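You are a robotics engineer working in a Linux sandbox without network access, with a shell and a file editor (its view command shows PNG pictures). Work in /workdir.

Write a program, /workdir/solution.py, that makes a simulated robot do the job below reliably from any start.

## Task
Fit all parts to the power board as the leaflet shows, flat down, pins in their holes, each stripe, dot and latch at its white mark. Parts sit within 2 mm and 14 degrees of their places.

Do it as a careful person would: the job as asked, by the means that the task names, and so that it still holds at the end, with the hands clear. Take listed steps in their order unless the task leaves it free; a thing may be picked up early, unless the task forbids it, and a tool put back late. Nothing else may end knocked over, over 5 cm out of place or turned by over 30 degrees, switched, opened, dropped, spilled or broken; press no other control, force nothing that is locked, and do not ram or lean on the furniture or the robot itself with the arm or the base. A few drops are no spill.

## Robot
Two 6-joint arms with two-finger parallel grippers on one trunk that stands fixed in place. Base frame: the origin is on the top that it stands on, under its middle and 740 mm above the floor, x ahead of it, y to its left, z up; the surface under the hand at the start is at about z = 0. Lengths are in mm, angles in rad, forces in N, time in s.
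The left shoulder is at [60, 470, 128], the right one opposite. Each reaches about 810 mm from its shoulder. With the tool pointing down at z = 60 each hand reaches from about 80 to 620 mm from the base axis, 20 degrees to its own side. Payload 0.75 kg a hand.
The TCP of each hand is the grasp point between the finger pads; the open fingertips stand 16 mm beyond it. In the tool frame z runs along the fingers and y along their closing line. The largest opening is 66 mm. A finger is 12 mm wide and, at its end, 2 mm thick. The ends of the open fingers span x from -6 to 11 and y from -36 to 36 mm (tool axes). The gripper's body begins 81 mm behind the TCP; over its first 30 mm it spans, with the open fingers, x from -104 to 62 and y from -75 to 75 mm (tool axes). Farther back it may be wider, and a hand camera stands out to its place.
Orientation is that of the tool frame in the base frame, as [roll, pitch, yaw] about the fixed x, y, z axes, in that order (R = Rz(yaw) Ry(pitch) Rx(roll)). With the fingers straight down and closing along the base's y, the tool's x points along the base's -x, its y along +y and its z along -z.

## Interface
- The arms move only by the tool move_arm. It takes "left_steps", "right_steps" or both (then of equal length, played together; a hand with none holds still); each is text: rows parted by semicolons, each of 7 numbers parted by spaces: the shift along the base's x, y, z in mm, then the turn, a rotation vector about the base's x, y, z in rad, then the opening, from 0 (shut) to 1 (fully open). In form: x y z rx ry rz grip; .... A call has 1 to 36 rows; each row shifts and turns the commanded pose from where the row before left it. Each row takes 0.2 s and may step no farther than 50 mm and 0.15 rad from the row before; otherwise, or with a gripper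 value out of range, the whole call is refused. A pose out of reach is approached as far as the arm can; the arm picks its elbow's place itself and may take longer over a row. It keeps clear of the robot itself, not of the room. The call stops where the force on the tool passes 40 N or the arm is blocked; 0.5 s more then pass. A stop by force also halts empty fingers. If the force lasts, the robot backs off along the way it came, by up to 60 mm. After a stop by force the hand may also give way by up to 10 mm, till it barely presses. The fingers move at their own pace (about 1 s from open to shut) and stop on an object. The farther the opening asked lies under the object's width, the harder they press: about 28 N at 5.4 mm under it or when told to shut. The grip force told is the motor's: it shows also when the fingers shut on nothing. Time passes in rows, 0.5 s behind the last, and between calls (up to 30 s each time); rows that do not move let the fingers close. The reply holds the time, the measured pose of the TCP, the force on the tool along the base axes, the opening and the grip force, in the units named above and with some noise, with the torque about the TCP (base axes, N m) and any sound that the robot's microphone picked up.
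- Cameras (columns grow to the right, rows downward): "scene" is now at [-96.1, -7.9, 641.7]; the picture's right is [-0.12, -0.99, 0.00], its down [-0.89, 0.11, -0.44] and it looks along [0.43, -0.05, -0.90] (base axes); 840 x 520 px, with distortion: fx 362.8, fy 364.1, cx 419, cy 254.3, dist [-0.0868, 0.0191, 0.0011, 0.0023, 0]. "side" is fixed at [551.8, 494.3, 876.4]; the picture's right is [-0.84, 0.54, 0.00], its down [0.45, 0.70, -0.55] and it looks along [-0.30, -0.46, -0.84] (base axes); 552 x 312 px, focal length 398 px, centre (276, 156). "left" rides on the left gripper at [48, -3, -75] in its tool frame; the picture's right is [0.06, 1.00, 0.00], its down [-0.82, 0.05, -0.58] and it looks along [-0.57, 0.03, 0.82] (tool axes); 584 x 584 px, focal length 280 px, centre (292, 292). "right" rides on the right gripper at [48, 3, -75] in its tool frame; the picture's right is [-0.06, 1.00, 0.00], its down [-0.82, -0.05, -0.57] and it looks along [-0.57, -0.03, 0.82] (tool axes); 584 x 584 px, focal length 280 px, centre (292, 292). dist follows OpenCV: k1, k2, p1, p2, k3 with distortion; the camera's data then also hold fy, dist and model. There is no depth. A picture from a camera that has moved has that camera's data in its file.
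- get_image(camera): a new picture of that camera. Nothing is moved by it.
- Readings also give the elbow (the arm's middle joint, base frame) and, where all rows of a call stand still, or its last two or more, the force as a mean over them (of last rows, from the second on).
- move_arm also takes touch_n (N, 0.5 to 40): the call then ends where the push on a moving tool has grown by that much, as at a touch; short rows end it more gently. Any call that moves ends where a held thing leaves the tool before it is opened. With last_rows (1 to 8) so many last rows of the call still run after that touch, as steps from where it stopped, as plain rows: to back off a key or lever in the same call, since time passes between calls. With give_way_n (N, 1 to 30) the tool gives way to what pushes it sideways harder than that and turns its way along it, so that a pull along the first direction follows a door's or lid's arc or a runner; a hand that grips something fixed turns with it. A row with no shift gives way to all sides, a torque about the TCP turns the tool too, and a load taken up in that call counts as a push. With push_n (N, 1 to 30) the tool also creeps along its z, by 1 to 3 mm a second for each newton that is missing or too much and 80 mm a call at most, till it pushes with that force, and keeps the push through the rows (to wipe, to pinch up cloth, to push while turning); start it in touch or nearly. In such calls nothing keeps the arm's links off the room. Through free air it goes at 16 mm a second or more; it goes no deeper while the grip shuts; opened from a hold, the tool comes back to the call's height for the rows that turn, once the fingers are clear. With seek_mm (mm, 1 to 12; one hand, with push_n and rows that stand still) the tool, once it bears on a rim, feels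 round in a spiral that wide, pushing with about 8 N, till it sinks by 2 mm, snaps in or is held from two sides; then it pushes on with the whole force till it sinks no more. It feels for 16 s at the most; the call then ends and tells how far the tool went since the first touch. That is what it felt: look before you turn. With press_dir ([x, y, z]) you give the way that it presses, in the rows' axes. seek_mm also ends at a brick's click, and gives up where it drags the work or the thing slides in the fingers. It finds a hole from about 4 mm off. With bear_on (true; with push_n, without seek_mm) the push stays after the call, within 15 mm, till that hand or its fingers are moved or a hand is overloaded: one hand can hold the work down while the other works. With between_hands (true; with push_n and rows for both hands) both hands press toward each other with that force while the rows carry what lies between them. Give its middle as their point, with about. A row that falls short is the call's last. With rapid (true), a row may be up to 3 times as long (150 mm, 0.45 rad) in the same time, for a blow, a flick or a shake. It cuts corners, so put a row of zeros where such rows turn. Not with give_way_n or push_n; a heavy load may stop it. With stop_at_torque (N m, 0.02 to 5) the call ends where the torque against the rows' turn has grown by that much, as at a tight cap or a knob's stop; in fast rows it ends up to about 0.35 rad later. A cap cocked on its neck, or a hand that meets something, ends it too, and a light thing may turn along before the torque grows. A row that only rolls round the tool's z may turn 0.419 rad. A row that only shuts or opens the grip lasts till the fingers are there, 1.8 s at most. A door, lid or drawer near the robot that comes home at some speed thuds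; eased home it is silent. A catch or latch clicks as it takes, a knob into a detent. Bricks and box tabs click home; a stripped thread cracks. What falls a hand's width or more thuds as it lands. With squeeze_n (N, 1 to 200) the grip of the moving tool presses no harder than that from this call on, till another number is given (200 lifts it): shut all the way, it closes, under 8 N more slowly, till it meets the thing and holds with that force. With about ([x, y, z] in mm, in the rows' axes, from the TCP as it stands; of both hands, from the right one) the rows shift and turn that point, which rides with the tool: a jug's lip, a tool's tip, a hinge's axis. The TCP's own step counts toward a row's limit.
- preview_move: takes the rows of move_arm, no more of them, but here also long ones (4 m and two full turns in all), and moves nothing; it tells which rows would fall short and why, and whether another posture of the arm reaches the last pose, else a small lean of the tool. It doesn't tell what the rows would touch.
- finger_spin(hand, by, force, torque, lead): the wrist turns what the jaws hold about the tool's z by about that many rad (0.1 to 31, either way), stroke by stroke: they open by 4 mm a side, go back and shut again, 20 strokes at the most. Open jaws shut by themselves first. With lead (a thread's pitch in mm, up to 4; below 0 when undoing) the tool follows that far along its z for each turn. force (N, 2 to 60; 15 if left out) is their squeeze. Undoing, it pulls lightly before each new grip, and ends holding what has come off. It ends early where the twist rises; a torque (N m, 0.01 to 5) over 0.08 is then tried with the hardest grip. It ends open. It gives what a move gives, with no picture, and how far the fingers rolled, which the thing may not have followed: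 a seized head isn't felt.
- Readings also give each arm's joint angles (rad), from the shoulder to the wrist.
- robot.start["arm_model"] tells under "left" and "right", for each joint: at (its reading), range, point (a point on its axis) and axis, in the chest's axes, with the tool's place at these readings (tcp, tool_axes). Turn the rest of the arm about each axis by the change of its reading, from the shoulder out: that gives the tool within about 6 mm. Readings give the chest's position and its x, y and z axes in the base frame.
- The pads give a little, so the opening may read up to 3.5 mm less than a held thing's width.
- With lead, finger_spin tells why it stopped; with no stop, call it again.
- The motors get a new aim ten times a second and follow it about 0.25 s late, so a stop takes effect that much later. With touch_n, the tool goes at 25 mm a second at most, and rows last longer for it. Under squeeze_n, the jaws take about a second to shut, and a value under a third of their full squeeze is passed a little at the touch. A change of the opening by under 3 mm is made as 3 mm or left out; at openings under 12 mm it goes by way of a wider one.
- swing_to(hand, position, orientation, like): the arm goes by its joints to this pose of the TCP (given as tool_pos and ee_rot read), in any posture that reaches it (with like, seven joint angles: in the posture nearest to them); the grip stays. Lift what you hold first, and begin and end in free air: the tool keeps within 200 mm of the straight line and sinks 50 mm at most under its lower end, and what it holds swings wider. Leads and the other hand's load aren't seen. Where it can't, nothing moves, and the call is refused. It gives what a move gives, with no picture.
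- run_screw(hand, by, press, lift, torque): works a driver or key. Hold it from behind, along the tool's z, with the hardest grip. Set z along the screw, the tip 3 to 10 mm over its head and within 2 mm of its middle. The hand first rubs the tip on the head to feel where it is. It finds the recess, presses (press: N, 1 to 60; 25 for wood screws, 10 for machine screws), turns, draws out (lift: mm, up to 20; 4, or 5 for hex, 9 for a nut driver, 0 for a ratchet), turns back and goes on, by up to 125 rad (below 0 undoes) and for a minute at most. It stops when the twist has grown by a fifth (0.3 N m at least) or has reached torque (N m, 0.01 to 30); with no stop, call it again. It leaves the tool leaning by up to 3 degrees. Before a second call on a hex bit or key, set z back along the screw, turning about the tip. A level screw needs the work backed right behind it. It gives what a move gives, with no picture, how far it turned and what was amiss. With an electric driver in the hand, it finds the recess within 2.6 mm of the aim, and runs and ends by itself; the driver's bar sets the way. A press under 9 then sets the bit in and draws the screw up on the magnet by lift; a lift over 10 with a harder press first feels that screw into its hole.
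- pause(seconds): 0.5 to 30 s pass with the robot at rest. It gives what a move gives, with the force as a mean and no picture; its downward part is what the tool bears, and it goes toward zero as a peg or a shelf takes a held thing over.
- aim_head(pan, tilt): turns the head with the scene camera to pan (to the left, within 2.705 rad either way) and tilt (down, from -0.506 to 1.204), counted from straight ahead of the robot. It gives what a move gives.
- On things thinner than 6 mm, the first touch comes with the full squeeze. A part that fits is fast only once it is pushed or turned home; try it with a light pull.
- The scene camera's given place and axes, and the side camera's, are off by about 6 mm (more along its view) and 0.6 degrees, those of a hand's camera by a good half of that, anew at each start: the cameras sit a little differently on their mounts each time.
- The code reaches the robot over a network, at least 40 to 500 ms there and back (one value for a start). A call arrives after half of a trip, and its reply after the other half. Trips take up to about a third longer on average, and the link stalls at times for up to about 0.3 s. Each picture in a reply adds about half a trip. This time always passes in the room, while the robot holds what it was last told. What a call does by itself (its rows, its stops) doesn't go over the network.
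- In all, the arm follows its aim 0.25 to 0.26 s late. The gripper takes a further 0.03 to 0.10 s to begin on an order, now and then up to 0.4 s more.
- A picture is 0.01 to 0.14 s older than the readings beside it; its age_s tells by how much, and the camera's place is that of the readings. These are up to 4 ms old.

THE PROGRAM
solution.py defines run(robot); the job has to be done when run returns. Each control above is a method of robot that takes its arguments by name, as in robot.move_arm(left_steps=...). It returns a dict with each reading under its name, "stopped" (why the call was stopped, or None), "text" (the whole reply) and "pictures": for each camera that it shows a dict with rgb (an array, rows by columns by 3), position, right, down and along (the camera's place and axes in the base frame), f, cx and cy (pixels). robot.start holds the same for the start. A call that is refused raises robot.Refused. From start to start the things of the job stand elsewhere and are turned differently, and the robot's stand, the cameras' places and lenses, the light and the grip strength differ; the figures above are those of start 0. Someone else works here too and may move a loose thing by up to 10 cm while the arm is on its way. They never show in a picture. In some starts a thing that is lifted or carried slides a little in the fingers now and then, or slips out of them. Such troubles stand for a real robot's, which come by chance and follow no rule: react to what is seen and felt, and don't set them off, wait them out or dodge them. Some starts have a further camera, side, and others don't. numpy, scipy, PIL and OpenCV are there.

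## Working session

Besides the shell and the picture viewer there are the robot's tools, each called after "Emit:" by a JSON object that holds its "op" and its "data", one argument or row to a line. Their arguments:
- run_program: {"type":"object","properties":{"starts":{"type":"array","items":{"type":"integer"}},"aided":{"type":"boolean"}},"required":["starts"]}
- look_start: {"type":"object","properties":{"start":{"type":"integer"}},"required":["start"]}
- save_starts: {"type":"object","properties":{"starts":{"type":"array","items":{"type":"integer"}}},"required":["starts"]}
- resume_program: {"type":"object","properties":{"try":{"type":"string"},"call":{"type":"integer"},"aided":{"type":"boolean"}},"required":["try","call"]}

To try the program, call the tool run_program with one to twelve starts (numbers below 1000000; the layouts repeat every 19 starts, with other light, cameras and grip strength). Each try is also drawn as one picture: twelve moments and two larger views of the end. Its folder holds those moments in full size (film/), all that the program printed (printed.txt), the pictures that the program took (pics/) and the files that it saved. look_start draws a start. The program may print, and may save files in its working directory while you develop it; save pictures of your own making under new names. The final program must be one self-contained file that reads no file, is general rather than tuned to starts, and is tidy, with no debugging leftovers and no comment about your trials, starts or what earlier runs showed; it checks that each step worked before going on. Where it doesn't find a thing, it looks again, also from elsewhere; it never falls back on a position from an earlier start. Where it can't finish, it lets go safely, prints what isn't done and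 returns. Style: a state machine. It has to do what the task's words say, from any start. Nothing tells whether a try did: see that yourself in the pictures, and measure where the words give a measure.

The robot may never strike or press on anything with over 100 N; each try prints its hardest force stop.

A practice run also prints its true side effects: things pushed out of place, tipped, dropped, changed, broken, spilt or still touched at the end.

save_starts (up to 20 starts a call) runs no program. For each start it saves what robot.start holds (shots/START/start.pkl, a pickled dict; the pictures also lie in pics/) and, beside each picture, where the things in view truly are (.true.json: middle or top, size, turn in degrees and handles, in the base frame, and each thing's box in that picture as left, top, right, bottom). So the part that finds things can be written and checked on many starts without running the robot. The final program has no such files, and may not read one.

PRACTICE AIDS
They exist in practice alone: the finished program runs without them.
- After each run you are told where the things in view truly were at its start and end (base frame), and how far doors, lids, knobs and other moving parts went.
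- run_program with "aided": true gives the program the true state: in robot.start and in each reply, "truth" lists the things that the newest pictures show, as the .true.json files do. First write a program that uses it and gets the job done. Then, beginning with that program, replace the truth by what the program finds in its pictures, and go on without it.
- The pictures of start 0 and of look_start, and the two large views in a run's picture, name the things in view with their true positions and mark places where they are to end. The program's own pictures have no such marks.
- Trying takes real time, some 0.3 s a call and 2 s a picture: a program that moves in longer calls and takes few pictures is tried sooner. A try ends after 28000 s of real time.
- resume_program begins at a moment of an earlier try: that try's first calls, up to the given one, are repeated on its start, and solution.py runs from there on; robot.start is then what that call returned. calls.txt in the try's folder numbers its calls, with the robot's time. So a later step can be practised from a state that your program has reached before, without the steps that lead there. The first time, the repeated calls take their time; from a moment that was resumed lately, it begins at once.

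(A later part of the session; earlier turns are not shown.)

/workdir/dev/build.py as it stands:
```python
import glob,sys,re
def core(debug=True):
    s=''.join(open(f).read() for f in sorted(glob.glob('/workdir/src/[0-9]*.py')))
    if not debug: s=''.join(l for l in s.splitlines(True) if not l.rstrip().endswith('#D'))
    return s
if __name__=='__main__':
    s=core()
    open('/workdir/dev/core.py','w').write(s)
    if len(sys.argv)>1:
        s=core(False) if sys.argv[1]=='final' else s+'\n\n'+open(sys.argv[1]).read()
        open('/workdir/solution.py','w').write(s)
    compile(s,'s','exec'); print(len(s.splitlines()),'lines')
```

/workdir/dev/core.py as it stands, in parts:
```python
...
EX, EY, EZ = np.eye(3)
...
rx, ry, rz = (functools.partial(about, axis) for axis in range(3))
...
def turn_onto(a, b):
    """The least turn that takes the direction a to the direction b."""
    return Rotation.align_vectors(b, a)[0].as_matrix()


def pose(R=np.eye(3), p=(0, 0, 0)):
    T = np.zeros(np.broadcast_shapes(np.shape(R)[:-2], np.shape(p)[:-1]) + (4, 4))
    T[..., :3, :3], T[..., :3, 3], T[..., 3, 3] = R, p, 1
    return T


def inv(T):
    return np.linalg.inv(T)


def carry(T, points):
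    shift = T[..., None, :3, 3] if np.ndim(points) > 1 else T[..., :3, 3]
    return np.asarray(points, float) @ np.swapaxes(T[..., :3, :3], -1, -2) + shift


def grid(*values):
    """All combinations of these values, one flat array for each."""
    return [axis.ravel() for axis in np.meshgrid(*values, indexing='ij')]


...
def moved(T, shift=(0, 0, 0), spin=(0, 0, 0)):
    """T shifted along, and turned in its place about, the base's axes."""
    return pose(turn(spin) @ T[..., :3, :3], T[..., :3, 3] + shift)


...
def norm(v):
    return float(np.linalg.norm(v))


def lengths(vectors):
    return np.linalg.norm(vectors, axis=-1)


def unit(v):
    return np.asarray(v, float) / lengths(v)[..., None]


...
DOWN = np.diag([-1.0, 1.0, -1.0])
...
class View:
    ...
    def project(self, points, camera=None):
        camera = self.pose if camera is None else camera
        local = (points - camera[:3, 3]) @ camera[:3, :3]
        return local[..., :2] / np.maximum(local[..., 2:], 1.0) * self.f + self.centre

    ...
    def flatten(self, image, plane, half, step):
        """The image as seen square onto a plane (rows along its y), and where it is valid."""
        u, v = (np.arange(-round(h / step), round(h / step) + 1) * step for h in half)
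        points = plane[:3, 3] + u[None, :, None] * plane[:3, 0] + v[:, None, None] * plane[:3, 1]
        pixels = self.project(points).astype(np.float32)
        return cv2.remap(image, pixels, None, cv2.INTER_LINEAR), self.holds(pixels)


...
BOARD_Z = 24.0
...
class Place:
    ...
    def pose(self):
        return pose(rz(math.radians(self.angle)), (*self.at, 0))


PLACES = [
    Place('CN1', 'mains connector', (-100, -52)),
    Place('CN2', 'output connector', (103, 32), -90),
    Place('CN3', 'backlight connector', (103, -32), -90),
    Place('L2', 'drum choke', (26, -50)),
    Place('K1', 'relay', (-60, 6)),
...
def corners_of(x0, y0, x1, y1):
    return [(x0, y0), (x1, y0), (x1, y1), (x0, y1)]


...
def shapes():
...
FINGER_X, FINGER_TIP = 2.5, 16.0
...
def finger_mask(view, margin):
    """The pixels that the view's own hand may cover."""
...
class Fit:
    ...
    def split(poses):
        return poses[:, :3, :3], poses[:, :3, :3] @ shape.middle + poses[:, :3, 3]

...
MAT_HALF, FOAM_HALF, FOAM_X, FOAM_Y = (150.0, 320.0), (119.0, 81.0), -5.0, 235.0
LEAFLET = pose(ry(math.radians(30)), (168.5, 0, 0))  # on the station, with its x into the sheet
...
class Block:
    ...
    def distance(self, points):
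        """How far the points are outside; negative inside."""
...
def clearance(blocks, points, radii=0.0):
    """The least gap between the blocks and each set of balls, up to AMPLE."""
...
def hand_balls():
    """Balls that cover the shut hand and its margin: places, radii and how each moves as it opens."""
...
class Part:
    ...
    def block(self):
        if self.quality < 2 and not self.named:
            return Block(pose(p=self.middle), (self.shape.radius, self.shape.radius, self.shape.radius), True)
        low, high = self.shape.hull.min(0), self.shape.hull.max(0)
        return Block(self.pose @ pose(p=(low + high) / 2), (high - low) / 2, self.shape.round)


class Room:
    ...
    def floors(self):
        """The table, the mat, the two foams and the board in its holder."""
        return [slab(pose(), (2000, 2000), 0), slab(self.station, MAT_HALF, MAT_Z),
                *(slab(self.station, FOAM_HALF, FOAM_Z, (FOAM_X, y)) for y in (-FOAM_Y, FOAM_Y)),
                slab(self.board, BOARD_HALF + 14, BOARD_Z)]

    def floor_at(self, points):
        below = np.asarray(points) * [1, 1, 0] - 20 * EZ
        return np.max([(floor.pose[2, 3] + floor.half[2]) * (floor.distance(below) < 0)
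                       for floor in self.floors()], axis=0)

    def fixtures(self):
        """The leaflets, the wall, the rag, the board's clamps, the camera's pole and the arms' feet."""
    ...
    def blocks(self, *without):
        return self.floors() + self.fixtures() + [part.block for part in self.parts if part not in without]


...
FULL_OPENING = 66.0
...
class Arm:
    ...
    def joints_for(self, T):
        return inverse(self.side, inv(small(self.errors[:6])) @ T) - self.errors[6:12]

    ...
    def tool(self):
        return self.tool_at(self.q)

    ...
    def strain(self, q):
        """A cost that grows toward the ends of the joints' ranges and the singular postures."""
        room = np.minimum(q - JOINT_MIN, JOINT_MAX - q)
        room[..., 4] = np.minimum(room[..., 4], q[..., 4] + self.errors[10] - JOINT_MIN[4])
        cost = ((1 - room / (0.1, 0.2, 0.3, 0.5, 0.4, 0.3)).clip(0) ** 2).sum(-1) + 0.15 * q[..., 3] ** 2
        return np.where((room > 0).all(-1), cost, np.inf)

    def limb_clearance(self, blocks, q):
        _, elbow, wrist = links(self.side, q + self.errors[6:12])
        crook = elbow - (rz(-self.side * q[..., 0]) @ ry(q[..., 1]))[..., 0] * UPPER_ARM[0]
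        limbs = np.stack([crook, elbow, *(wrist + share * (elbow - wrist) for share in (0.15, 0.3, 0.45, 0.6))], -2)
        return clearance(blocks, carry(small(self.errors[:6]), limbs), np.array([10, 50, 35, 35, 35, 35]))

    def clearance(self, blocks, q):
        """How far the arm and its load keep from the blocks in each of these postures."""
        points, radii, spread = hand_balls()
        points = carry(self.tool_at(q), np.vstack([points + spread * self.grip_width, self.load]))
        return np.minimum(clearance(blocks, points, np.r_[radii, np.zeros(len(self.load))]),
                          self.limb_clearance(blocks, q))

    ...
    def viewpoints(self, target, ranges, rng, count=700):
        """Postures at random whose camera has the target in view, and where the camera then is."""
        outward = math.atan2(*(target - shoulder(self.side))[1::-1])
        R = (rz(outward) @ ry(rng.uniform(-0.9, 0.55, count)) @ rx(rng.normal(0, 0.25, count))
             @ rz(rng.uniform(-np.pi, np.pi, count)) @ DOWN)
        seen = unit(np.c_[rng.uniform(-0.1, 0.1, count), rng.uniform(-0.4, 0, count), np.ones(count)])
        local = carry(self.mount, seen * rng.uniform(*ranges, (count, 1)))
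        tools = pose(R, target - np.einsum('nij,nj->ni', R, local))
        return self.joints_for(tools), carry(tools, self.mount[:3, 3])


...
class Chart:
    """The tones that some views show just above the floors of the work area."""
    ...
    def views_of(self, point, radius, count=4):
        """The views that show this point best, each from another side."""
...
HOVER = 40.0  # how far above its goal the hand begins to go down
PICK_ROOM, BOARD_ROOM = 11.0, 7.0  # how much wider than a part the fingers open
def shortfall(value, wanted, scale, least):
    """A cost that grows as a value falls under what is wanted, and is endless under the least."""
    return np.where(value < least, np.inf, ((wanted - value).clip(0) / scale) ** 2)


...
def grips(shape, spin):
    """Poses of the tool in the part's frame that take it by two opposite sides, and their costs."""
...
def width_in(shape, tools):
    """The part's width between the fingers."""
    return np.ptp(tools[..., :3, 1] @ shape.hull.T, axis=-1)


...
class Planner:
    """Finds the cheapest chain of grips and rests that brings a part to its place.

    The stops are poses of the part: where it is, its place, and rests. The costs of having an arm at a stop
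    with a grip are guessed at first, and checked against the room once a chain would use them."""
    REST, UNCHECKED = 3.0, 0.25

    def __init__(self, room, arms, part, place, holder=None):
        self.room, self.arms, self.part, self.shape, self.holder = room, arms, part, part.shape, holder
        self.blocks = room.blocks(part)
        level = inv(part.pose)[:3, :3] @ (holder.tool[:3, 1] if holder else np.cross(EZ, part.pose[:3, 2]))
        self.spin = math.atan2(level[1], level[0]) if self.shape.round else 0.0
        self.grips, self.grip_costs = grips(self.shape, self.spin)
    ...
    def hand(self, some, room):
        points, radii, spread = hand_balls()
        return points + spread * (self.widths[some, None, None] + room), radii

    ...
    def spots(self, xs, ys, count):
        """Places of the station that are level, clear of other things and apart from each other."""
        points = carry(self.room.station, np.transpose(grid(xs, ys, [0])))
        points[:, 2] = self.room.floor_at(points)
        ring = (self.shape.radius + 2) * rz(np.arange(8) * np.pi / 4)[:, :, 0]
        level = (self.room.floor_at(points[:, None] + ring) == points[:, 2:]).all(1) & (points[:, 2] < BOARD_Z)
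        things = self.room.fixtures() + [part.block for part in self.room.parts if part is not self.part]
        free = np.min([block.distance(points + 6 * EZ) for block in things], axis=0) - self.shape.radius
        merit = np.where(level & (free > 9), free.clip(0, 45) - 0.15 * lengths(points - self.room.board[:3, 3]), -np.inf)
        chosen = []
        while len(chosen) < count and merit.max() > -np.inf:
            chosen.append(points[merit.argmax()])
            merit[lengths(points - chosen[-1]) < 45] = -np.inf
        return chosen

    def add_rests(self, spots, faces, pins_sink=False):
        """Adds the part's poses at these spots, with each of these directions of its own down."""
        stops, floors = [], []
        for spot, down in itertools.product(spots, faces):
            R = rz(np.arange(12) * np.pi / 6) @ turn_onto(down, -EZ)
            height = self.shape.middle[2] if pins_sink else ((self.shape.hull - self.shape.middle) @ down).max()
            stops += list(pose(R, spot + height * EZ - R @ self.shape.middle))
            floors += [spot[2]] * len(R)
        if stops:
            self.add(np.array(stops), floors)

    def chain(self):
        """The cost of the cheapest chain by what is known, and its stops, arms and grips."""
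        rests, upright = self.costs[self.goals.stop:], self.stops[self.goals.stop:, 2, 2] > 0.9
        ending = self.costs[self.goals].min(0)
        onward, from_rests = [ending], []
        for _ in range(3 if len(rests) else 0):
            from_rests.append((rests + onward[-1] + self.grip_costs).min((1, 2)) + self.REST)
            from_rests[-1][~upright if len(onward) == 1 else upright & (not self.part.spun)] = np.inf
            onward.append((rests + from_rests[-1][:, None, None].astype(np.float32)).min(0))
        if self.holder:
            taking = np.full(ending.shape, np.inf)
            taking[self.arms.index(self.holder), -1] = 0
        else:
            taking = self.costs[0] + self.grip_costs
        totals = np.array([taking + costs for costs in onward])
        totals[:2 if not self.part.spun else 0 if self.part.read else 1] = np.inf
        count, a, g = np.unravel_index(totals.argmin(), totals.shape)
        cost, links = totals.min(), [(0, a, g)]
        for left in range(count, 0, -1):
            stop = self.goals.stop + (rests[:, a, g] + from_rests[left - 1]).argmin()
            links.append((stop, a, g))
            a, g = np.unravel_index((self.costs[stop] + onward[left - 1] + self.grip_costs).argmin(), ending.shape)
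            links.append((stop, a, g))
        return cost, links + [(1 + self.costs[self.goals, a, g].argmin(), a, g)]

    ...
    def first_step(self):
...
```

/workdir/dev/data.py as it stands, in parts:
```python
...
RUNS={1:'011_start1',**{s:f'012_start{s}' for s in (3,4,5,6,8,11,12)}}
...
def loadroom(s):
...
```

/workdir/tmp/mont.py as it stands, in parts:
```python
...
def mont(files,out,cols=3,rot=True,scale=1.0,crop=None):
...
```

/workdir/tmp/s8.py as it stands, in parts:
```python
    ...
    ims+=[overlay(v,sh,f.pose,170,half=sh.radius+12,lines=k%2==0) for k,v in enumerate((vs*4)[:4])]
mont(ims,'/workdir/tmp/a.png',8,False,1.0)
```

```bash
cd /workdir/dev; export PYTHONPATH=.:$PYTHONPATH
cat > ../tmp/p2.py <<'E'
from data import *
SH=shapes()
NAMES=['table','mat','foamR','foamL','holder','leaflet','wall','rag','c','c','c','c','pole','polefoot','footL','footR']
def why(room,arms,part,place):
    P=Planner(room,arms,part,place); out=''
    for a,arm in enumerate(arms):
        tools=part.pose@P.grips; ok=-tools[:,2,2]>0.55; some=np.flatnonzero(P.costs[0,a]<np.inf)
        if not len(some): continue
        pts,radii=P.hand(some,PICK_ROOM); pts=carry(tools[some],pts); q=arm.joints_for(tools[some])
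        G=np.array([np.minimum(clearance([b],pts,radii),arm.limb_clearance([b],q)) for b in P.blocks]); g=G.min(0); k=g.argmax()
        hov=arm.strain(arm.joints_for(moved(tools[some],HOVER*EZ)))<np.inf
        names=NAMES+[p.shape.kind[:6] for p in room.parts if p is not part]
        lean=np.degrees(np.arccos(-P.grips[some,2,2]))[(g>1.2)&hov]
        out+=f' {arm.name[0]}:n={len(some)} hov={hov.sum()} best {g[k]:.1f} {names[G[:,k].argmin()]} leans {np.unique(lean.round()).astype(int).tolist()}'
    return out
for s in sorted(RUNS)[int(sys.argv[1])::2]:
    room,V,arms=loadroom(s)
    room.parts=[Part(SH[k],T,q,named=True) for k,T,q in pickle.load(open(f'/workdir/tmp/parts{s}.pkl','rb'))]
    for p in room.parts:
        if p.pose[2,2]<0.9:
            h=carry(p.pose,p.shape.hull); d=(h[:,2]-room.floor_at(p.middle)).min()
            if d<0 and abs(p.pose[2,2])<0.4: p.pose=moved(p.pose,(0,0,min(-d,2.5)))
    for place in PLACES:
        c=[p for p in room.parts if p.shape.kind==place.kind and not p.place]
        if not c: continue
        goal=room.board@place.pose; part=min(c,key=lambda p:norm(p.middle-goal[:3,3])); w=''; tilt=np.degrees(np.arccos(part.pose[2,2])); at=part.middle
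        part.spun=place.kind!='drum choke' or tilt>45
        for k in range(5):
            part.read=part.pose[2,2]>0.8
            try: st=Planner(room,arms,part,place).first_step()
            except Setback: print(s,place.label,k,'tilt %.0f'%tilt,at.round(),'st',room.station[:2,3].round(),part.pose[2,:2].round(1),why(room,arms,part,place)); break
            part.pose=st.end; part.spun|=st.end[2,2]<0.7
            if st.final: break
        part.pose=goal; part.place=place
E
python3 ../tmp/p2.py 0 > ../tmp/o0.txt 2>&1 & python3 ../tmp/p2.py 1 > ../tmp/o1.txt 2>&1; wait; cat ../tmp/o0.txt ../tmp/o1.txt | sed 's/  */ /g; s/\. / /g; s/\.\]/]/g'
```

```text
1 C4 0 tilt 91 [ 156 -371 6] st [362 -39] [0.1 1 ] r:n=28 hov=28 best -5.7 foamR leans []
1 D1 0 tilt 100 [ 514 -277 14] st [362 -39] [ 0.3 -0.9] r:n=94 hov=94 best -1.6 leaflet leans []
3 CX2 0 tilt 91 [152 339 11] st [305 11] [-0.4 0.9] l:n=23 hov=18 best -21.5 rag leans []
5 CN3 0 tilt 71 [ 197 -356 7] st [362 -39] [ 0 -0.9] r:n=18 hov=18 best -0.1 mat leans []
5 L1 0 tilt 90 [355 305 11] st [362 -39] [ 1 -0] l:n=118 hov=118 best 10.9 table leans [75, 90, 105, 120, 130]
5 C5 0 tilt 90 [ 527 -316 6] st [362 -39] [-0.9 0.5] r:n=83 hov=80 best -6.6 mat leans []
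5 Q1 0 tilt 78 [448 322 11] st [362 -39] [-0.6 0.8] l:n=118 hov=118 best -7.1 foamL leans []
7 CN1 0 tilt 92 [140 326 8] st [310 9] [ 0 -1] l:n=44 hov=44 best 1.4 mat leans [136]
7 CN3 0 tilt 69 [ 201 -342 7] st [310 9] [ 0 -0.9] r:n=54 hov=54 best 3.5 table leans [105, 120]
7 CX1 0 tilt 94 [154 -64 12] st [310 9] [-0.5 -0.9] 
7 C3 0 tilt 86 [ 467 -240 7] st [310 9] [-0.9 0.4] r:n=120 hov=110 best -8.8 mat leans []
7 C5 0 tilt 86 [ 394 -322 7] st [310 9] [0 1] r:n=130 hov=122 best -2.1 mat leans []
11 T1 0 tilt 62 [518 24 21] st [358 -39] [0.9 0.2] l:n=22 hov=22 best 9.6 leaflet leans [75, 90]
13 D1 0 tilt 90 [471 -1 15] st [357 -40] [ 0 -1] l:n=48 hov=48 best 0.8 holder leans []
13 Q1 0 tilt 87 [433 305 13] st [357 -40] [0.3 0.9] l:n=76 hov=71 best 2.4 rag leans [105]
15 CN1 0 tilt 70 [106 285 8] st [306 12] [ 0.2 -0.9] l:n=18 hov=18 best 3.6 table leans [90, 105]
15 CN3 0 tilt 63 [ 225 -368 8] st [306 12] [-0.1 -0.9] r:n=12 hov=12 best 6.7 table leans [60, 75, 90, 105]
15 C2 0 tilt 87 [468 103 7] st [306 12] [-0.8 -0.6] l:n=52 hov=48 best -12.5 holder leans [] r:n=32 hov=29 best -23.9 leaflet leans []
15 C4 0 tilt 93 [ 148 -308 7] st [306 12] [-0.4 0.9] r:n=36 hov=36 best -4.9 footR leans []
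15 Q1 0 tilt 90 [454 258 16] st [306 12] [ 0.6 -0.8] l:n=62 hov=62 best -5.3 foamL leans []
17 T2 0 tilt 81 [483 75 11] st [320 11] [-1 -0] l:n=52 hov=48 best 6.3 mat leans [90, 105, 120]
17 D1 0 tilt 89 [ 470 -133 23] st [320 11] [0.5 0.9] r:n=50 hov=43 best 7.7 mat leans [130, 136]
2 C1 0 tilt 91 [497 351 13] st [356 12] [ 0.2 -1 ] l:n=96 hov=92 best 0.3 heat s leans []
4 CN2 0 tilt 71 [ 499 -320 15] st [356 -37] [ 0 -0.9] r:n=74 hov=67 best 6.4 mat leans [60, 75, 90, 105, 120]
4 L2 0 tilt 89 [ 193 -224 6] st [356 -37] [-0.9 -0.5] r:n=71 hov=71 best 1.1 mat leans []
4 T1 0 tilt 59 [514 182 21] st [356 -37] [-0.8 0.2] l:n=41 hov=32 best 9.0 leaflet leans [60, 75, 90, 105]
4 C3 0 tilt 89 [517 43 6] st [356 -37] [0.1 1 ] l:n=26 hov=26 best -13.9 foamL leans [] r:n=38 hov=38 best -3.2 mat leans []
4 Q1 0 tilt 81 [404 313 15] st [356 -37] [-0.5 0.9] l:n=52 hov=52 best 3.4 table leans [75, 90, 105]
6 CN2 0 tilt 71 [ 482 -377 8] st [351 -38] [-0.1 -0.9] r:n=74 hov=74 best 6.0 table leans [60, 75, 90, 105]
6 D1 0 tilt 78 [ 514 -209 14] st [351 -38] [-0.3 0.9] r:n=68 hov=68 best -1.0 leaflet leans []
8 CN3 0 tilt 72 [ 217 -415 7] st [309 -47] [-0 -1] r:n=68 hov=68 best 0.8 footR leans []
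8 CX2 0 tilt 91 [154 265 11] st [309 -47] [-0.4 -0.9] 
8 C2 0 tilt 87 [ 91 -299 7] st [309 -47] [ 1 -0.3] r:n=30 hov=30 best -7.2 foamR leans []
8 C5 0 tilt 78 [ 468 -333 10] st [309 -47] [ 0.9 -0.3] r:n=116 hov=116 best 0.2 mat leans []
8 Q1 0 tilt 100 [357 301 15] st [309 -47] [-0.5 0.9] l:n=61 hov=61 best 4.5 rag leans [105, 120, 130, 136, 142]
12 CN1 0 tilt 67 [160 120 7] st [364 -37] [-0 -0.9] l:n=24 hov=24 best 6.3 table leans [75, 90, 105, 120] r:n=18 hov=18 best 4.9 table leans [90, 105, 120]
12 CN3 0 tilt 179 [ 198 -310 6] st [364 -37] [-0 -0] r:n=118 hov=118 best 4.4 mat leans [142, 150, 165, 180]
12 T2 0 tilt 96 [526 36 11] st [364 -37] [-1 0.2] l:n=36 hov=36 best 1.8 mat leans [136] r:n=58 hov=53 best 5.6 leaflet leans [120, 130, 136]
12 C2 0 tilt 91 [ 469 -102 15] st [364 -37] [0.1 1 ] l:n=38 hov=35 best -5.3 holder leans [] r:n=61 hov=61 best 0.1 holder leans []
12 C3 0 tilt 91 [ 531 -314 7] st [364 -37] [0.9 0.4] r:n=85 hov=84 best -6.7 foamR leans []
14 CN1 0 tilt 91 [198 254 8] st [360 -39] [1 0] l:n=66 hov=66 best 3.3 mat leans [75]
14 CN2 0 tilt 75 [ 491 -369 9] st [360 -39] [ 0.2 -0.9] r:n=82 hov=82 best -14.1 leaflet leans []
14 CX2 0 tilt 91 [470 286 13] st [360 -39] [-0.7 -0.7] l:n=66 hov=62 best -5.1 foamL leans []
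16 CN1 0 tilt 91 [238 137 23] st [358 -43] [-0.6 0.8] l:n=46 hov=46 best -1.5 foamL leans []
16 L2 0 tilt 92 [198 41 7] st [358 -43] [ 0.8 -0.6] l:n=44 hov=44 best -3.2 mat leans [] r:n=34 hov=34 best -2.1 mat leans []
18 CN2 0 tilt 72 [ 459 -228 15] st [315 10] [ 0 -1] r:n=74 hov=74 best 5.3 mat leans [90, 105, 120]
18 T2 0 tilt 89 [479 40 13] st [315 10] [-0.7 0.7] l:n=25 hov=25 best -2.2 mat leans [] r:n=17 hov=14 best -10.1 mat leans []
18 C2 0 tilt 89 [ 479 -181 6] st [315 10] [0.4 0.9] r:n=69 hov=68 best -6.6 mat leans []
```

```bash
cd /workdir/dev; export PYTHONPATH=.:$PYTHONPATH
cat > ../tmp/p3.py <<'E'
from data import *
ims=[]
def edges(room):
    out=[]
    for b,z0 in zip(room.floors()[1:],(0,8,8,8)):
        top=b.pose[2,3]+b.half[2]; c=np.array(corners_of(*-b.half[:2],*b.half[:2]))
        for k in range(4):
            p=np.linspace(c[k-1],c[k],int(norm(c[k-1]-c[k])/3)); P=carry(b.pose,np.c_[p,0*p[:,0]]); P[:,2]=top; out.append(P)
    y=np.arange(-450,450,3.); out.append(carry(room.station@LEAFLET,np.c_[0*y,y,0*y]))
    return np.vstack(out)
for s,p in [(7,(467,-240,7)),(7,(394,-322,7)),(5,(527,-316,6)),(15,(468,103,7)),(12,(469,-102,15)),(4,(517,43,6)),(13,(471,-1,15)),(1,(514,-277,14)),(3,(152,339,11)),(15,(148,-308,7)),(5,(448,322,11)),(18,(479,40,13))]:
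    room,V,arms=loadroom(s); ch=Chart(room,V); p=np.array(p,float); E=edges(room)
    for k,v in enumerate((ch.views_of(p,15,2)*2)[:2]):
        u=v.project(p); sc=v.f/((p-v.pose[:3,3])@v.pose[:3,2]); size=250; kk=size/(110*sc); M=np.array([[-kk,0,size/2+kk*u[0]],[0,-kk,size/2+kk*u[1]]])
        im=cv2.warpAffine(v.rgb[:,:,::-1],M,(size,size),flags=cv2.INTER_CUBIC); im=(255*np.clip(im*v.gain[::-1]/255.,0,1)**0.7).astype(np.uint8)
        for q in v.project(E[lengths(E-p)<90])@M[:,:2].T+M[:,2]: cv2.circle(im,tuple((q*16).astype(int)),10,(0,0,255),-1,cv2.LINE_AA,4)
        cv2.putText(im,f'{s} {p[:2]}',(2,11),0,.4,(0,255,255)); ims.append(im)
mont(ims,'/workdir/tmp/a.png',6,False,1.0)
E
python3 ../tmp/p3.py
```

```text
(no output)
```

View /workdir/tmp/a.png

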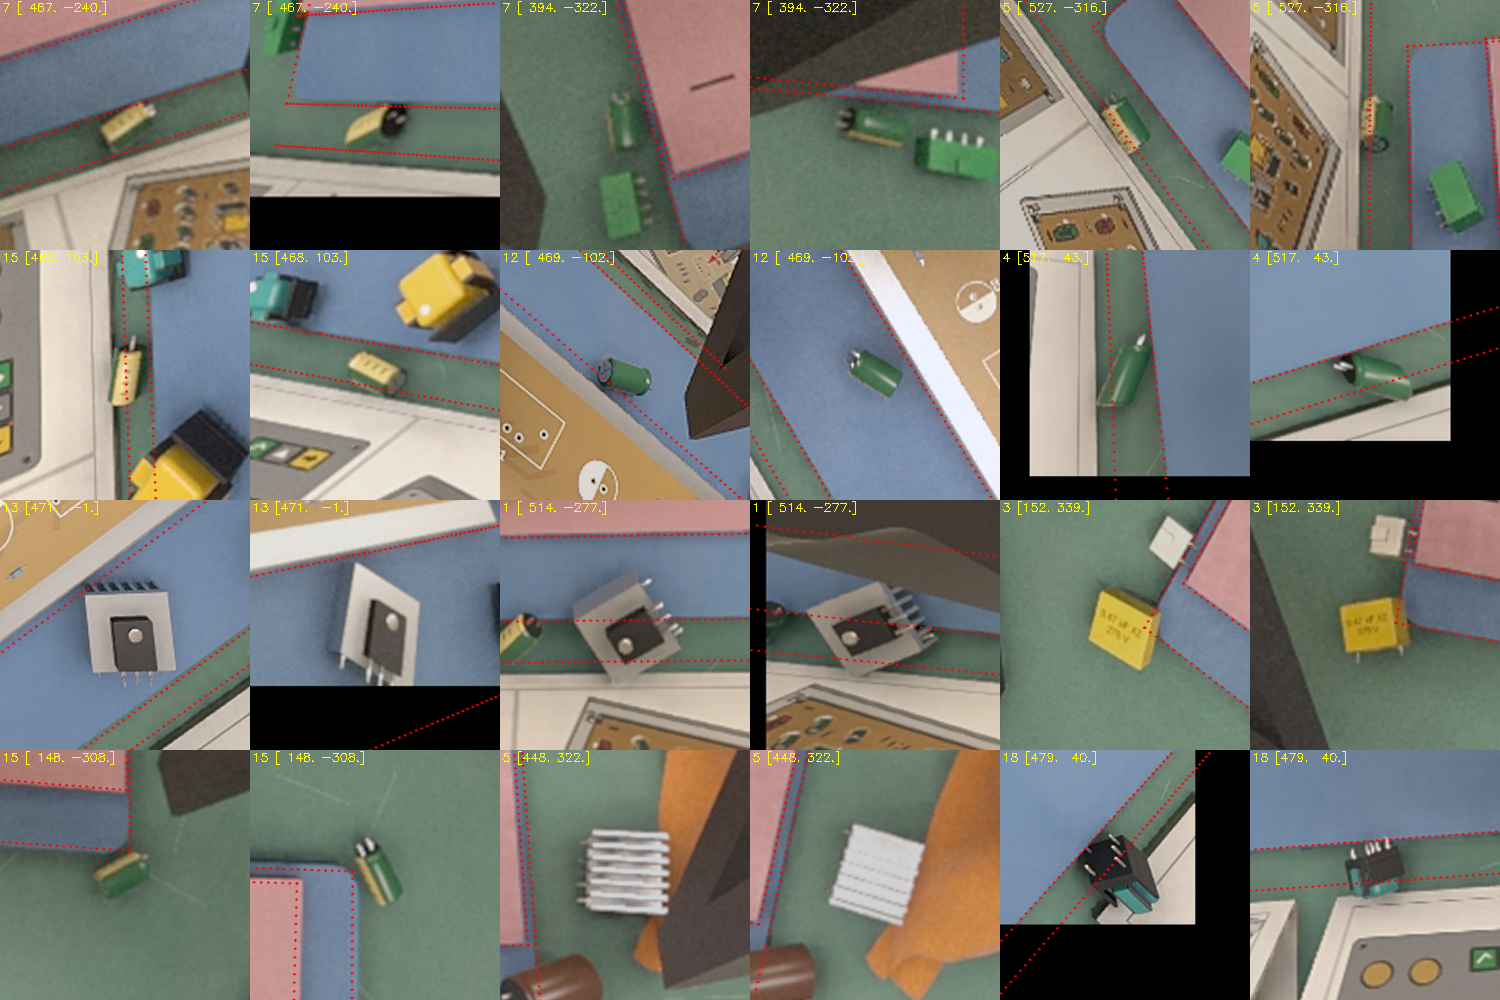

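```bash
cd /workdir/dev; export PYTHONPATH=.:$PYTHONPATH
cat > ../tmp/p4.py <<'E'
from data import *
ims=[]
for s in (7,15,4,5,12,17):
    room,V,arms=loadroom(s); out=''
    for yc in (230,-200):
        best=(-1,)
        def flats(x0,ang,h=(130,45),c=70,step=1.0):
            plane=room.station@pose(ry(math.radians(ang)),(x0,yc,0))@pose(np.array([[0,0,-1.],[-1,0,0],[0,1,0]]),(0,0,c)); F=[]
            for v in V:
                if (plane[:3,3]-v.pose[:3,3])@v.pose[:3,2]<60: continue
                f,ok=v.flatten(v.g,plane,h,step); m,_=v.flatten(v.m,plane,h,step); ok&=m<0.01
                if ok.mean()>0.25: F.append((f,ok))
            return F
        for v in V:
            if not hasattr(v,'g'): g=np.log(v.rgb[...,1].astype(np.float32)+10); v.raw=g; v.g=cv2.GaussianBlur(g,(0,0),1)-cv2.GaussianBlur(g,(0,0),5); v.m=finger_mask(v,6).astype(np.float32)
        def sc(x0,ang):
            F=flats(x0,ang); n=d=1e-9
            for (a,oa),(b,ob) in itertools.combinations(F,2):
                o=oa&ob; n+=(a*b)[o].sum(); d+=((a*a+b*b)/2)[o].sum()
            return n/d
        best=max((sc(x,a),x,a) for a in (22,26,30,34) for x in np.arange(160,192,3.))
        best=max((sc(x,a),x,a) for a in best[2]+np.arange(-3,3.1,1) for x in best[1]+np.arange(-4,4.1,1))
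        out+=' y%d: %.2f x0=%.0f ang=%.0f'%(yc,*best)
        if s in(7,4):
            for v in V: v.k=v.g; v.g=v.raw
            F=flats(best[1],best[2],(240,45),25,0.7); m=np.nanmedian([np.where(o,f,np.nan) for f,o in F],0); im=np.nan_to_num(np.exp(m)).clip(0,255).astype(np.uint8)[::-1].copy(); im[100,::3]=255; ims.append(cv2.cvtColor(im,cv2.COLOR_GRAY2BGR))
            for v in V: v.g=v.k
    print(s,out)
mont(ims,'/workdir/tmp/a.png',2,False,1.0)
E
python3 ../tmp/p4.py 2>&1 | grep -v -i warn
```

```text
7  y230: 0.79 x0=168 ang=30 y-200: 0.81 x0=168 ang=30
15  y230: 0.77 x0=169 ang=30 y-200: 0.66 x0=167 ang=31
4  y230: 0.78 x0=170 ang=30 y-200: 0.82 x0=170 ang=30
5  y230: 0.76 x0=169 ang=30 y-200: 0.89 x0=169 ang=30
12  y230: 0.87 x0=166 ang=31 y-200: 0.81 x0=170 ang=30
17  y230: 0.84 x0=171 ang=29 y-200: 0.81 x0=170 ang=30
```

View /workdir/tmp/a.png

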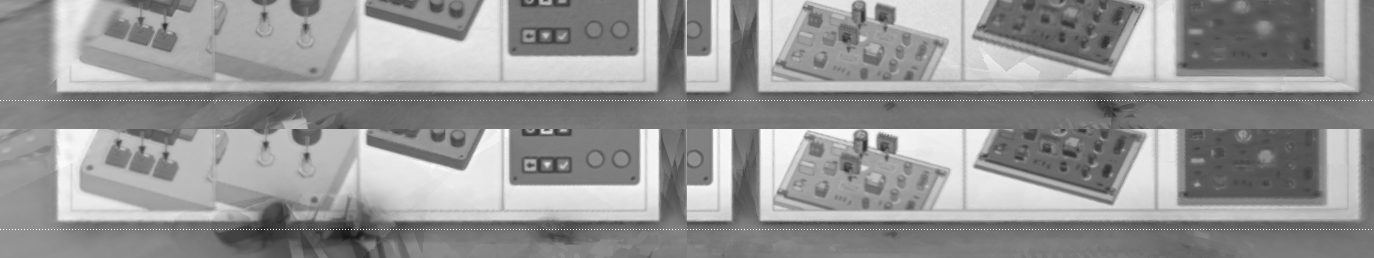

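```bash
cd /workdir/dev; export PYTHONPATH=.:$PYTHONPATH
cat > ../src/60_plan.py <<'E'


# ---------------------------------------------------------------- planning grips and rests

HOVER = 40.0  # how far from its goal the hand begins to go down
PICK_ROOM, BOARD_ROOM = 11.0, 7.0  # how much wider than a part the fingers open


def shortfall(value, wanted, scale, least):
    """A cost that grows as a value falls under what is wanted, and is endless under the least."""
    return np.where(value < least, np.inf, ((wanted - value).clip(0) / scale) ** 2)


def crowding(gaps):
    return shortfall(gaps, 4.5, 2.0, 1.2)


def way_out(tools):
    """The steepest direction in which the fingers can leave what lies between them."""
    return unit(EZ - tools[..., 2:3, 1] * tools[..., :3, 1])


def grips_on(shape, frames, leans, asides, depths, slants=np.eye(3)):
    """Poses of the tool in the part's frame, and costs for how little of the part their pads cover.

    The fingers close along the frames' y, lean about it, and end so far beside and beyond the part's middle."""
    leaning, tips = ry(leans) @ DOWN, np.c_[asides, 0 * asides, depths]
    faces = np.sqrt(shape.size ** 2 @ frames ** 2) / 2 - 3
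    faces[shape.round & (abs(frames[:, 2, 1]) < 0.5), 0] = 0
    dots = np.transpose(grid((-1, 0, 1), [0], np.linspace(-1, 1, 15))) * faces[:, None] @ leaning - tips[:, None]
    inside, back = 5.5 - abs(dots[..., 0]), -dots[..., 2]
    costs = (shortfall(np.minimum(inside, back).max(1), 3.5, 1.5, 1.5) + shortfall((back * (inside > 0)).max(1), 6, 3, 2)
             + (depths / 10) ** 2 + (asides / 6) ** 2)
    R = frames @ leaning @ slants
    across = R[:, :, 1] @ (shape.hull - shape.middle).T
    tips += np.outer((across.max(1) + across.min(1)) / 2, EY) - (FINGER_X, 0, FINGER_TIP)
    return pose(R, shape.middle + np.einsum('nij,nj->ni', R, tips)), costs


def square_grips(shape, spin):
    """The grips that take a part squarely by two opposite sides: poses, costs and room."""
    leans = np.radians([10, 20, 30, 38, 44, 50, 60, 75, 90, 105, 120, 130, 136, 142, 150, 165])
    spins, leans, depths = grid(spin + np.arange(0, 6.2, np.pi / (4 if shape.round else 2)),
                                [0, *leans, *-leans, np.pi], (-7, -5, -3, -1.5, 0, 1.5, 3.5))
    grips, costs = grips_on(shape, rz(spins), leans, 0 * depths, depths)
    return grips[costs < np.inf], costs[costs < np.inf], np.full(np.isfinite(costs).sum(), PICK_ROOM)


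def makeshift_grips(part, rng, count=30000):
    """Grips at random for a part that lies awkwardly: aslant, off its middle, narrow or by its ends."""
    shape, by_ends = part.shape, rng.random(count) < 0.3
    spins = rng.uniform(0, 2 * np.pi, count) if shape.round else rng.integers(0, 4, count) * np.pi / 2
    frames, leans = rz(spins) @ rx(by_ends * rng.choice([-0.5, 0.5], count) * np.pi), rng.uniform(-np.pi, np.pi, count)
    some = (frames @ ry(leans))[:, :, 2] @ part.pose[2, :3] > 0.55
    count = some.sum()
    slants = rng.normal(0, 0.2, (count, 3)) * (1, 0, 1) * rng.random((count, 1)) ** 0.5
    asides = rng.normal(0, shape.radius / 6, count)
    grips, costs = grips_on(shape, frames[some], leans[some], asides, rng.uniform(-0.6 * shape.radius, 4, count),
                            Rotation.from_rotvec(slants).as_matrix())
    rooms = rng.uniform(5, PICK_ROOM, count)
    costs += 1 + by_ends[some] + (lengths(slants) / 0.22) ** 2 + ((PICK_ROOM - rooms) / 4) ** 2
    return grips[costs < np.inf], costs[costs < np.inf], rooms[costs < np.inf]


def width_in(shape, grips):
    """The part's width between the fingers."""
    return np.ptp(grips[..., :3, 1] @ shape.hull.T, axis=-1)


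@dataclass
class Step:
    """An arm takes the part with this grip and opening, and brings it to the pose end."""
    arm: Arm
    grip: np.ndarray
    opening: float
    end: np.ndarray
    final: bool
    cost: float


class Planner:
    """Finds the cheapest chain of grips and rests that brings a part to its place.

    The stops are poses of the part: where it is, its place, and rests. The cost of having an arm at a stop
    with a grip is guessed at first, and checked against the room once a chain would use it."""
    REST, UNCHECKED = 3.0, 0.25

    def __init__(self, room, arms, part, place, holder=None, rng=None):
        """With a holder, the part is in that arm's hand; with rng, makeshift grips are tried as well."""
        self.room, self.arms, self.part, self.shape, self.holder = room, arms, part, part.shape, holder
        self.blocks, self.goals = room.blocks(part), range(1, 2 + self.shape.two_way)
        level = holder.tool[:3, :2].T @ part.pose[:3, :3] if holder else [np.cross(EZ, part.pose[2, :3])]
        x, y, _ = min(level, key=lambda axis: abs(axis[2]))
        self.spin = math.atan2(y, x) if self.shape.round else 0.0
        square = square_grips(self.shape, self.spin)
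        if holder:
            once = [inv(part.pose) @ holder.tool], [0], [PICK_ROOM]
        else:
            once = self.best_of(*makeshift_grips(part, rng)) if rng else [column[:0] for column in square]
        self.begin(*(np.concatenate(columns) for columns in zip(square, once)))
        self.again = np.r_[square[1], np.full(len(once[1]), np.inf)].astype(np.float32)
        self.add(room.board @ place.pose @ pose(rz((np.array(self.goals) - 1) * np.pi)), BOARD_Z,
                 shortfall(-self.grips[:, 2, 2], 1, 1, 0.84) ** 0.5 * 30)

    def begin(self, grips, costs, rooms):
        self.grips, self.first, self.rooms, self.widths = grips, costs, rooms, width_in(self.shape, grips)
        self.stops, self.checked = self.part.pose[None], set()
        self.costs = self.guess(self.stops, np.where(rooms + self.widths < FULL_OPENING, 0, np.inf)[None])

    def best_of(self, grips, costs, rooms):
        self.begin(grips, costs, rooms)
        for a in range(len(self.arms)):
            self.check(0, a)
        best = np.unique(np.argsort(self.costs[0] + costs)[:, :60])
        return grips[best], costs[best], rooms[best]

    def hand(self, some, room):
        points, radii, spread = hand_balls()
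        return points + spread * (self.widths[some] + room)[:, None, None], radii

    def guess(self, stops, bare):
        """The costs at these stops, given those that don't depend on the arm."""
        bare = bare + shortfall(-stops[:, 2, :3] @ self.grips[:, :3, 2].T, 1, 0.4, 0.55) + self.UNCHECKED
        stop, grip = np.nonzero(bare < np.inf)
        costs = np.full((len(stops), len(self.arms), len(self.grips)), np.inf, np.float32)
        for first in range(0, len(stop), 10000):
            s, g = stop[first:first + 10000], grip[first:first + 10000]
            for a, arm in enumerate(self.arms):
                costs[s, a, g] = bare[s, g] + arm.strain(arm.joints_for(stops[s] @ self.grips[g]))
        return costs

    def add(self, stops, floors, extra=0.0):
        points, radii = self.hand(slice(None), BOARD_ROOM)
        points = carry(self.grips, points)
        ups, which = np.unique((stops[:, 2] - np.outer(floors, [0, 0, 0, 1])).round(3), axis=0, return_inverse=True)
        bare = np.array([crowding((points @ up[:3] + up[3] - radii).min(1)) for up in ups])[which]
        self.stops, self.costs = np.r_[self.stops, stops], np.r_[self.costs, self.guess(stops, bare + extra)]

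    def check(self, stop, a):
        arm, feasible = self.arms[a], np.flatnonzero(self.costs[stop, a] < np.inf)
        floor = self.room.floor_at(carry(self.stops[stop], self.shape.middle)) if stop else -100
        for some in np.split(feasible, range(300, len(feasible), 300)) if len(feasible) else ():
            tools = self.stops[stop] @ self.grips[some]
            points, radii = self.hand(some, BOARD_ROOM if stop in self.goals else self.rooms[some])
            points, out = carry(tools, points), way_out(tools)
            gaps = np.min([clearance(self.blocks, points, radii), arm.limb_clearance(self.blocks, arm.joints_for(tools)),
                           clearance(self.blocks, points + 15 * out[:, None], radii)], axis=0)
            extra = crowding(gaps) - crowding((points[..., 2] - radii).min(1) - floor).clip(0, 10) - self.UNCHECKED
            self.costs[stop, a, some] += extra + 0.3 * arm.strain(arm.joints_for(moved(tools, HOVER * out)))
        self.checked.add((stop, a))

    def spots(self, xs, ys, count):
        """Places of the station that are level, clear of other things and apart from each other."""
        points = carry(self.room.station, np.transpose(grid(xs, ys, [0])))
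        points[:, 2] = self.room.floor_at(points)
        ring = (self.shape.radius + 2) * rz(np.arange(8) * np.pi / 4)[:, :, 0]
        level = (self.room.floor_at(points[:, None] + ring) == points[:, 2:]).all(1) & (points[:, 2] < BOARD_Z)
        things = self.room.fixtures() + [part.block for part in self.room.parts if part is not self.part]
        free = np.min([block.distance(points + 6 * EZ) for block in things], axis=0) - self.shape.radius
        merit = np.where(level & (free > 9), free.clip(0, 45) - 0.15 * lengths(points - self.room.board[:3, 3]), -np.inf)
        chosen = []
        while len(chosen) < count and merit.max() > -np.inf:
            chosen.append(points[merit.argmax()])
            merit[lengths(points - chosen[-1]) < 45] = -np.inf
        return chosen

    def add_rests(self, spots, downs, extra=0.0):
        """Adds the part's poses at these spots, with each of these directions of its own down."""
        stops, floors, middle = [], [], self.shape.middle
        for spot, down in itertools.product(spots, downs):
            R = rz(np.arange(12) * np.pi / 6) @ turn_onto(down, -EZ)
            height = middle[2] if down[2] < -0.5 else ((self.shape.hull - middle) @ down).max()
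            stops += list(pose(R, spot + height * EZ - R @ middle))
            floors += [spot[2]] * len(R)
        if stops:
            self.add(np.array(stops), floors, extra)

    def chain(self):
        """The cost of the cheapest chain by what is known, and its stops, arms and grips."""
        rests, upright = self.costs[self.goals.stop:], self.stops[self.goals.stop:, 2, 2] > 0.9
        onward, from_rests = [self.costs[self.goals].min(0)], []
        for count in range(4 if len(rests) else 0):
            from_rests.append((rests + (onward[-1] + self.again)).min((1, 2)) + self.REST)
            from_rests[-1][upright & (not self.part.spun) if count else ~upright] = np.inf
            onward.append((rests + from_rests[-1][:, None, None]).min(0))
        taking = self.costs[0] + self.first
        if self.holder:
            taking[:] = np.inf
            taking[self.arms.index(self.holder), -1] = 0
        totals = taking + onward
        totals[:2 if not self.part.spun else 0 if self.part.read else 1] = np.inf
        count, a, g = np.unravel_index(totals.argmin(), totals.shape)
        links = [(0, a, g)]
        for left in reversed(range(count)):
            stop = self.goals.stop + (rests[:, a, g] + from_rests[left]).argmin()
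            links.append((stop, a, g))
            a, g = np.unravel_index((self.costs[stop] + onward[left] + self.again).argmin(), taking.shape)
            links.append((stop, a, g))
        return totals.min(), links + [(1 + self.costs[self.goals, a, g].argmin(), a, g)]

    def solve(self):
        while True:
            cost, links = self.chain()
            unchecked = {link[:2] for link in links[bool(self.holder):]} - self.checked
            if cost == np.inf or not unchecked:
                return cost, links
            for stop, a in unchecked:
                self.check(stop, a)

    def first_step(self):
        """The first step of the cheapest chain; its cost is endless if there is none."""
        cost, links = self.solve()
        foam = [spot for side in (-1, 1) for spot in
                self.spots(FOAM_X + np.arange(-100, 101, 10), side * FOAM_Y + np.arange(-60, 61, 10), 6)]
        if cost > self.REST + 0.5:
            self.add_rests(foam, [-EZ])
            cost, links = self.solve()
        if cost > 2 * self.REST + 3:
            spots = self.spots(np.arange(-200, -90, 10), np.arange(-150, 151, 10), 4) + foam[::3]
            for down in (EX, -EX, EY, -EY, EZ):
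                steady = any(down @ side > 0.5 for side in self.shape.sides)
                self.add_rests(spots, [rz(self.spin) @ down], 0 if steady else 0.7)
            cost, links = self.solve()
        self.links = links #D
        stop, a, g = links[1]
        return Step(self.arms[a], self.grips[g], self.widths[g] + self.rooms[g], self.stops[stop], stop in self.goals, cost)


def plan(room, arms, part, place, rng):
    """The first step for a part that lies loose."""
    step = Planner(room, arms, part, place).first_step()
    if step.cost > 11:
        step = min(step, Planner(room, arms, part, place, rng=rng).first_step(), key=lambda step: step.cost)
    return step
E
python3 build.py
cat > ../tmp/p1.py <<'E'
from data import *
SH=shapes(); rng=np.random.default_rng(0)
for s in sorted(RUNS)[int(sys.argv[1])::2]:
    room,V,arms=loadroom(s); t=time.process_time(); line=''; n=0; worst=0
    room.parts=[Part(SH[k],T,q,named=True) for k,T,q in pickle.load(open(f'/workdir/tmp/parts{s}.pkl','rb'))]
    for p in room.parts:
        d=(carry(p.pose,p.shape.hull)[:,2]-room.floor_at(p.middle)).min()
        if d<0 and abs(p.pose[2,2])<0.4: p.pose=moved(p.pose,(0,0,min(-d,2.5)))
    for place in PLACES:
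        c=[p for p in room.parts if p.shape.kind==place.kind and not p.place]
        if not c: continue
        goal=room.board@place.pose; part=min(c,key=lambda p:norm(p.middle-goal[:3,3])); w=''; tilt=np.degrees(np.arccos(part.pose[2,2])); at=part.middle
        part.spun=place.kind!='drum choke' or tilt>45
        for k in range(6):
            part.read=part.pose[2,2]>0.8; t1=time.process_time()
            st=plan(room,arms,part,place,rng); worst=max(worst,time.process_time()-t1)
            if k==0: cost=st.cost; g=st.grip
            if st.cost==np.inf: w+='FAIL'; break
            w+=st.arm.name[0]; part.pose=st.end; n+=1; part.spun|=st.end[2,2]<0.7
            if st.final: w+='%d'%round(np.degrees(np.arccos(-st.grip[2,2]))); break
        line+=f' {w}'
        if 'FAIL' in w or cost>15: print('   ',s,place.label,w,'%.1f'%cost,'tilt %.0f'%tilt,at.round(),abs(g[:3,1]).round(1))
        part.pose=goal; part.place=place
    print(s,n,'%.0fs/%.1f'%(time.process_time()-t,worst),line,flush=True)
E
python3 ../tmp/p1.py 0 > ../tmp/o0.txt 2>&1 & python3 ../tmp/p1.py 1 > ../tmp/o1.txt 2>&1; wait; cat ../tmp/o0.txt ../tmp/o1.txt| sed 's/  */ /g; s/\. / /g; s/\.\]/]/g'
```

```text
1660 lines
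1 32 9s/1.4 ll0 r0 rr0 rr0 l0 l0 ll0 l0 ll10 l0 rrr0 rrr0 rrr0 lll10 rrr0 ll0
3 33 9s/1.3 lll0 rr0 rr0 lll0 l0 l0 ll0 lll0 l0 r0 r0 r0 rr0 rrr0 lll0 r0 lll0
5 38 11s/1.4 ll0 rr0 rrr0 rrr0 lll0 lll0 rl0 l0 l20 l0 rr0 r0 rrr0 rrr0 lrr0 rrr0 ll0
7 35 13s/1.6 lrl0 rr0 rr0 llr0 l10 l0 rll0 lll0 l0 l0 llr0 rrr0 rrr0 rrl0 l0 r0 l0
11 35 8s/1.4 ll0 rr0 rr0 rrr0 lll0 l0 ll0 ll0 lrr0 l0 rrr0 rr0 r0 rr0 ll10 rrr0 l0
13 35 11s/1.4 ll0 rrr0 rr0 rrr0 l0 l0 l0 lll0 l10 l0 r0 r0 rrr0 rrr0 lrr0 lrr0 lll0
15 37 10s/1.3 lll0 rr0 rrr0 rrl0 l20 lll0 lll0 lll0 l0 l0 llr0 r0 rrr0 rr0 l0 r0 lll0
17 33 7s/1.3 l10 rr0 rr0 rrr0 l10 l0 lrl10 l0 l0 lll0 r10 r0 r0 rrr0 llr0 rll0 llr0
2 27 6s/1.5 l10 r0 rr0 ll0 l0 l0 lll0 l0 l0 l0 r0 r0 r0 rr0 lll0 lr0 lll0
 4 C3 lrr0 17.9 tilt 89 [517 43 6] [0.4 0.1 0.9]
4 36 11s/1.4 lll0 rrr0 rr0 rrr0 l10 l0 rl0 l0 llr0 r10 r0 lrr0 rr0 rrr0 lrr0 r0 lll0
6 31 7s/1.1 ll0 rrr0 r0 rrr0 l0 l0 rrl0 lll0 l10 l0 r0 r0 rr0 rr0 ll10 rr0 ll0
 8 C5 rrr10 16.9 tilt 78 [ 468 -333 10] [0.4 0.9 0.1]
8 36 11s/1.4 lrl0 rr0 rr10 rrr0 ll0 lrr0 l10 lrr0 l10 l0 rrr0 rrr0 r10 rrr10 l10 r0 lrr0
12 42 12s/1.4 lll0 rr0 rrr0 rrr0 l0 lll0 ll0 lll0 l10 rrr0 rrr0 rrr0 rr0 rrr0 lrr0 r0 lll0
14 35 10s/1.5 lll0 rrr0 rr0 rrr0 l0 l0 rrl0 lll0 l10 l10 r0 r0 rrr0 rr0 lrr0 rrr0 l0
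16 37 11s/1.3 lll0 rr0 rr0 rrr0 l10 lll0 rrl0 l0 r0 r10 r0 rrr0 rrr0 rrr0 lrr0 rrr0 l0
18 41 13s/1.4 l0 rrr0 rr0 lll0 l0 l0 lll0 lll0 l0 lll0 rrr0 rrr0 rrr0 rr0 lll0 rrr0 llr0
```

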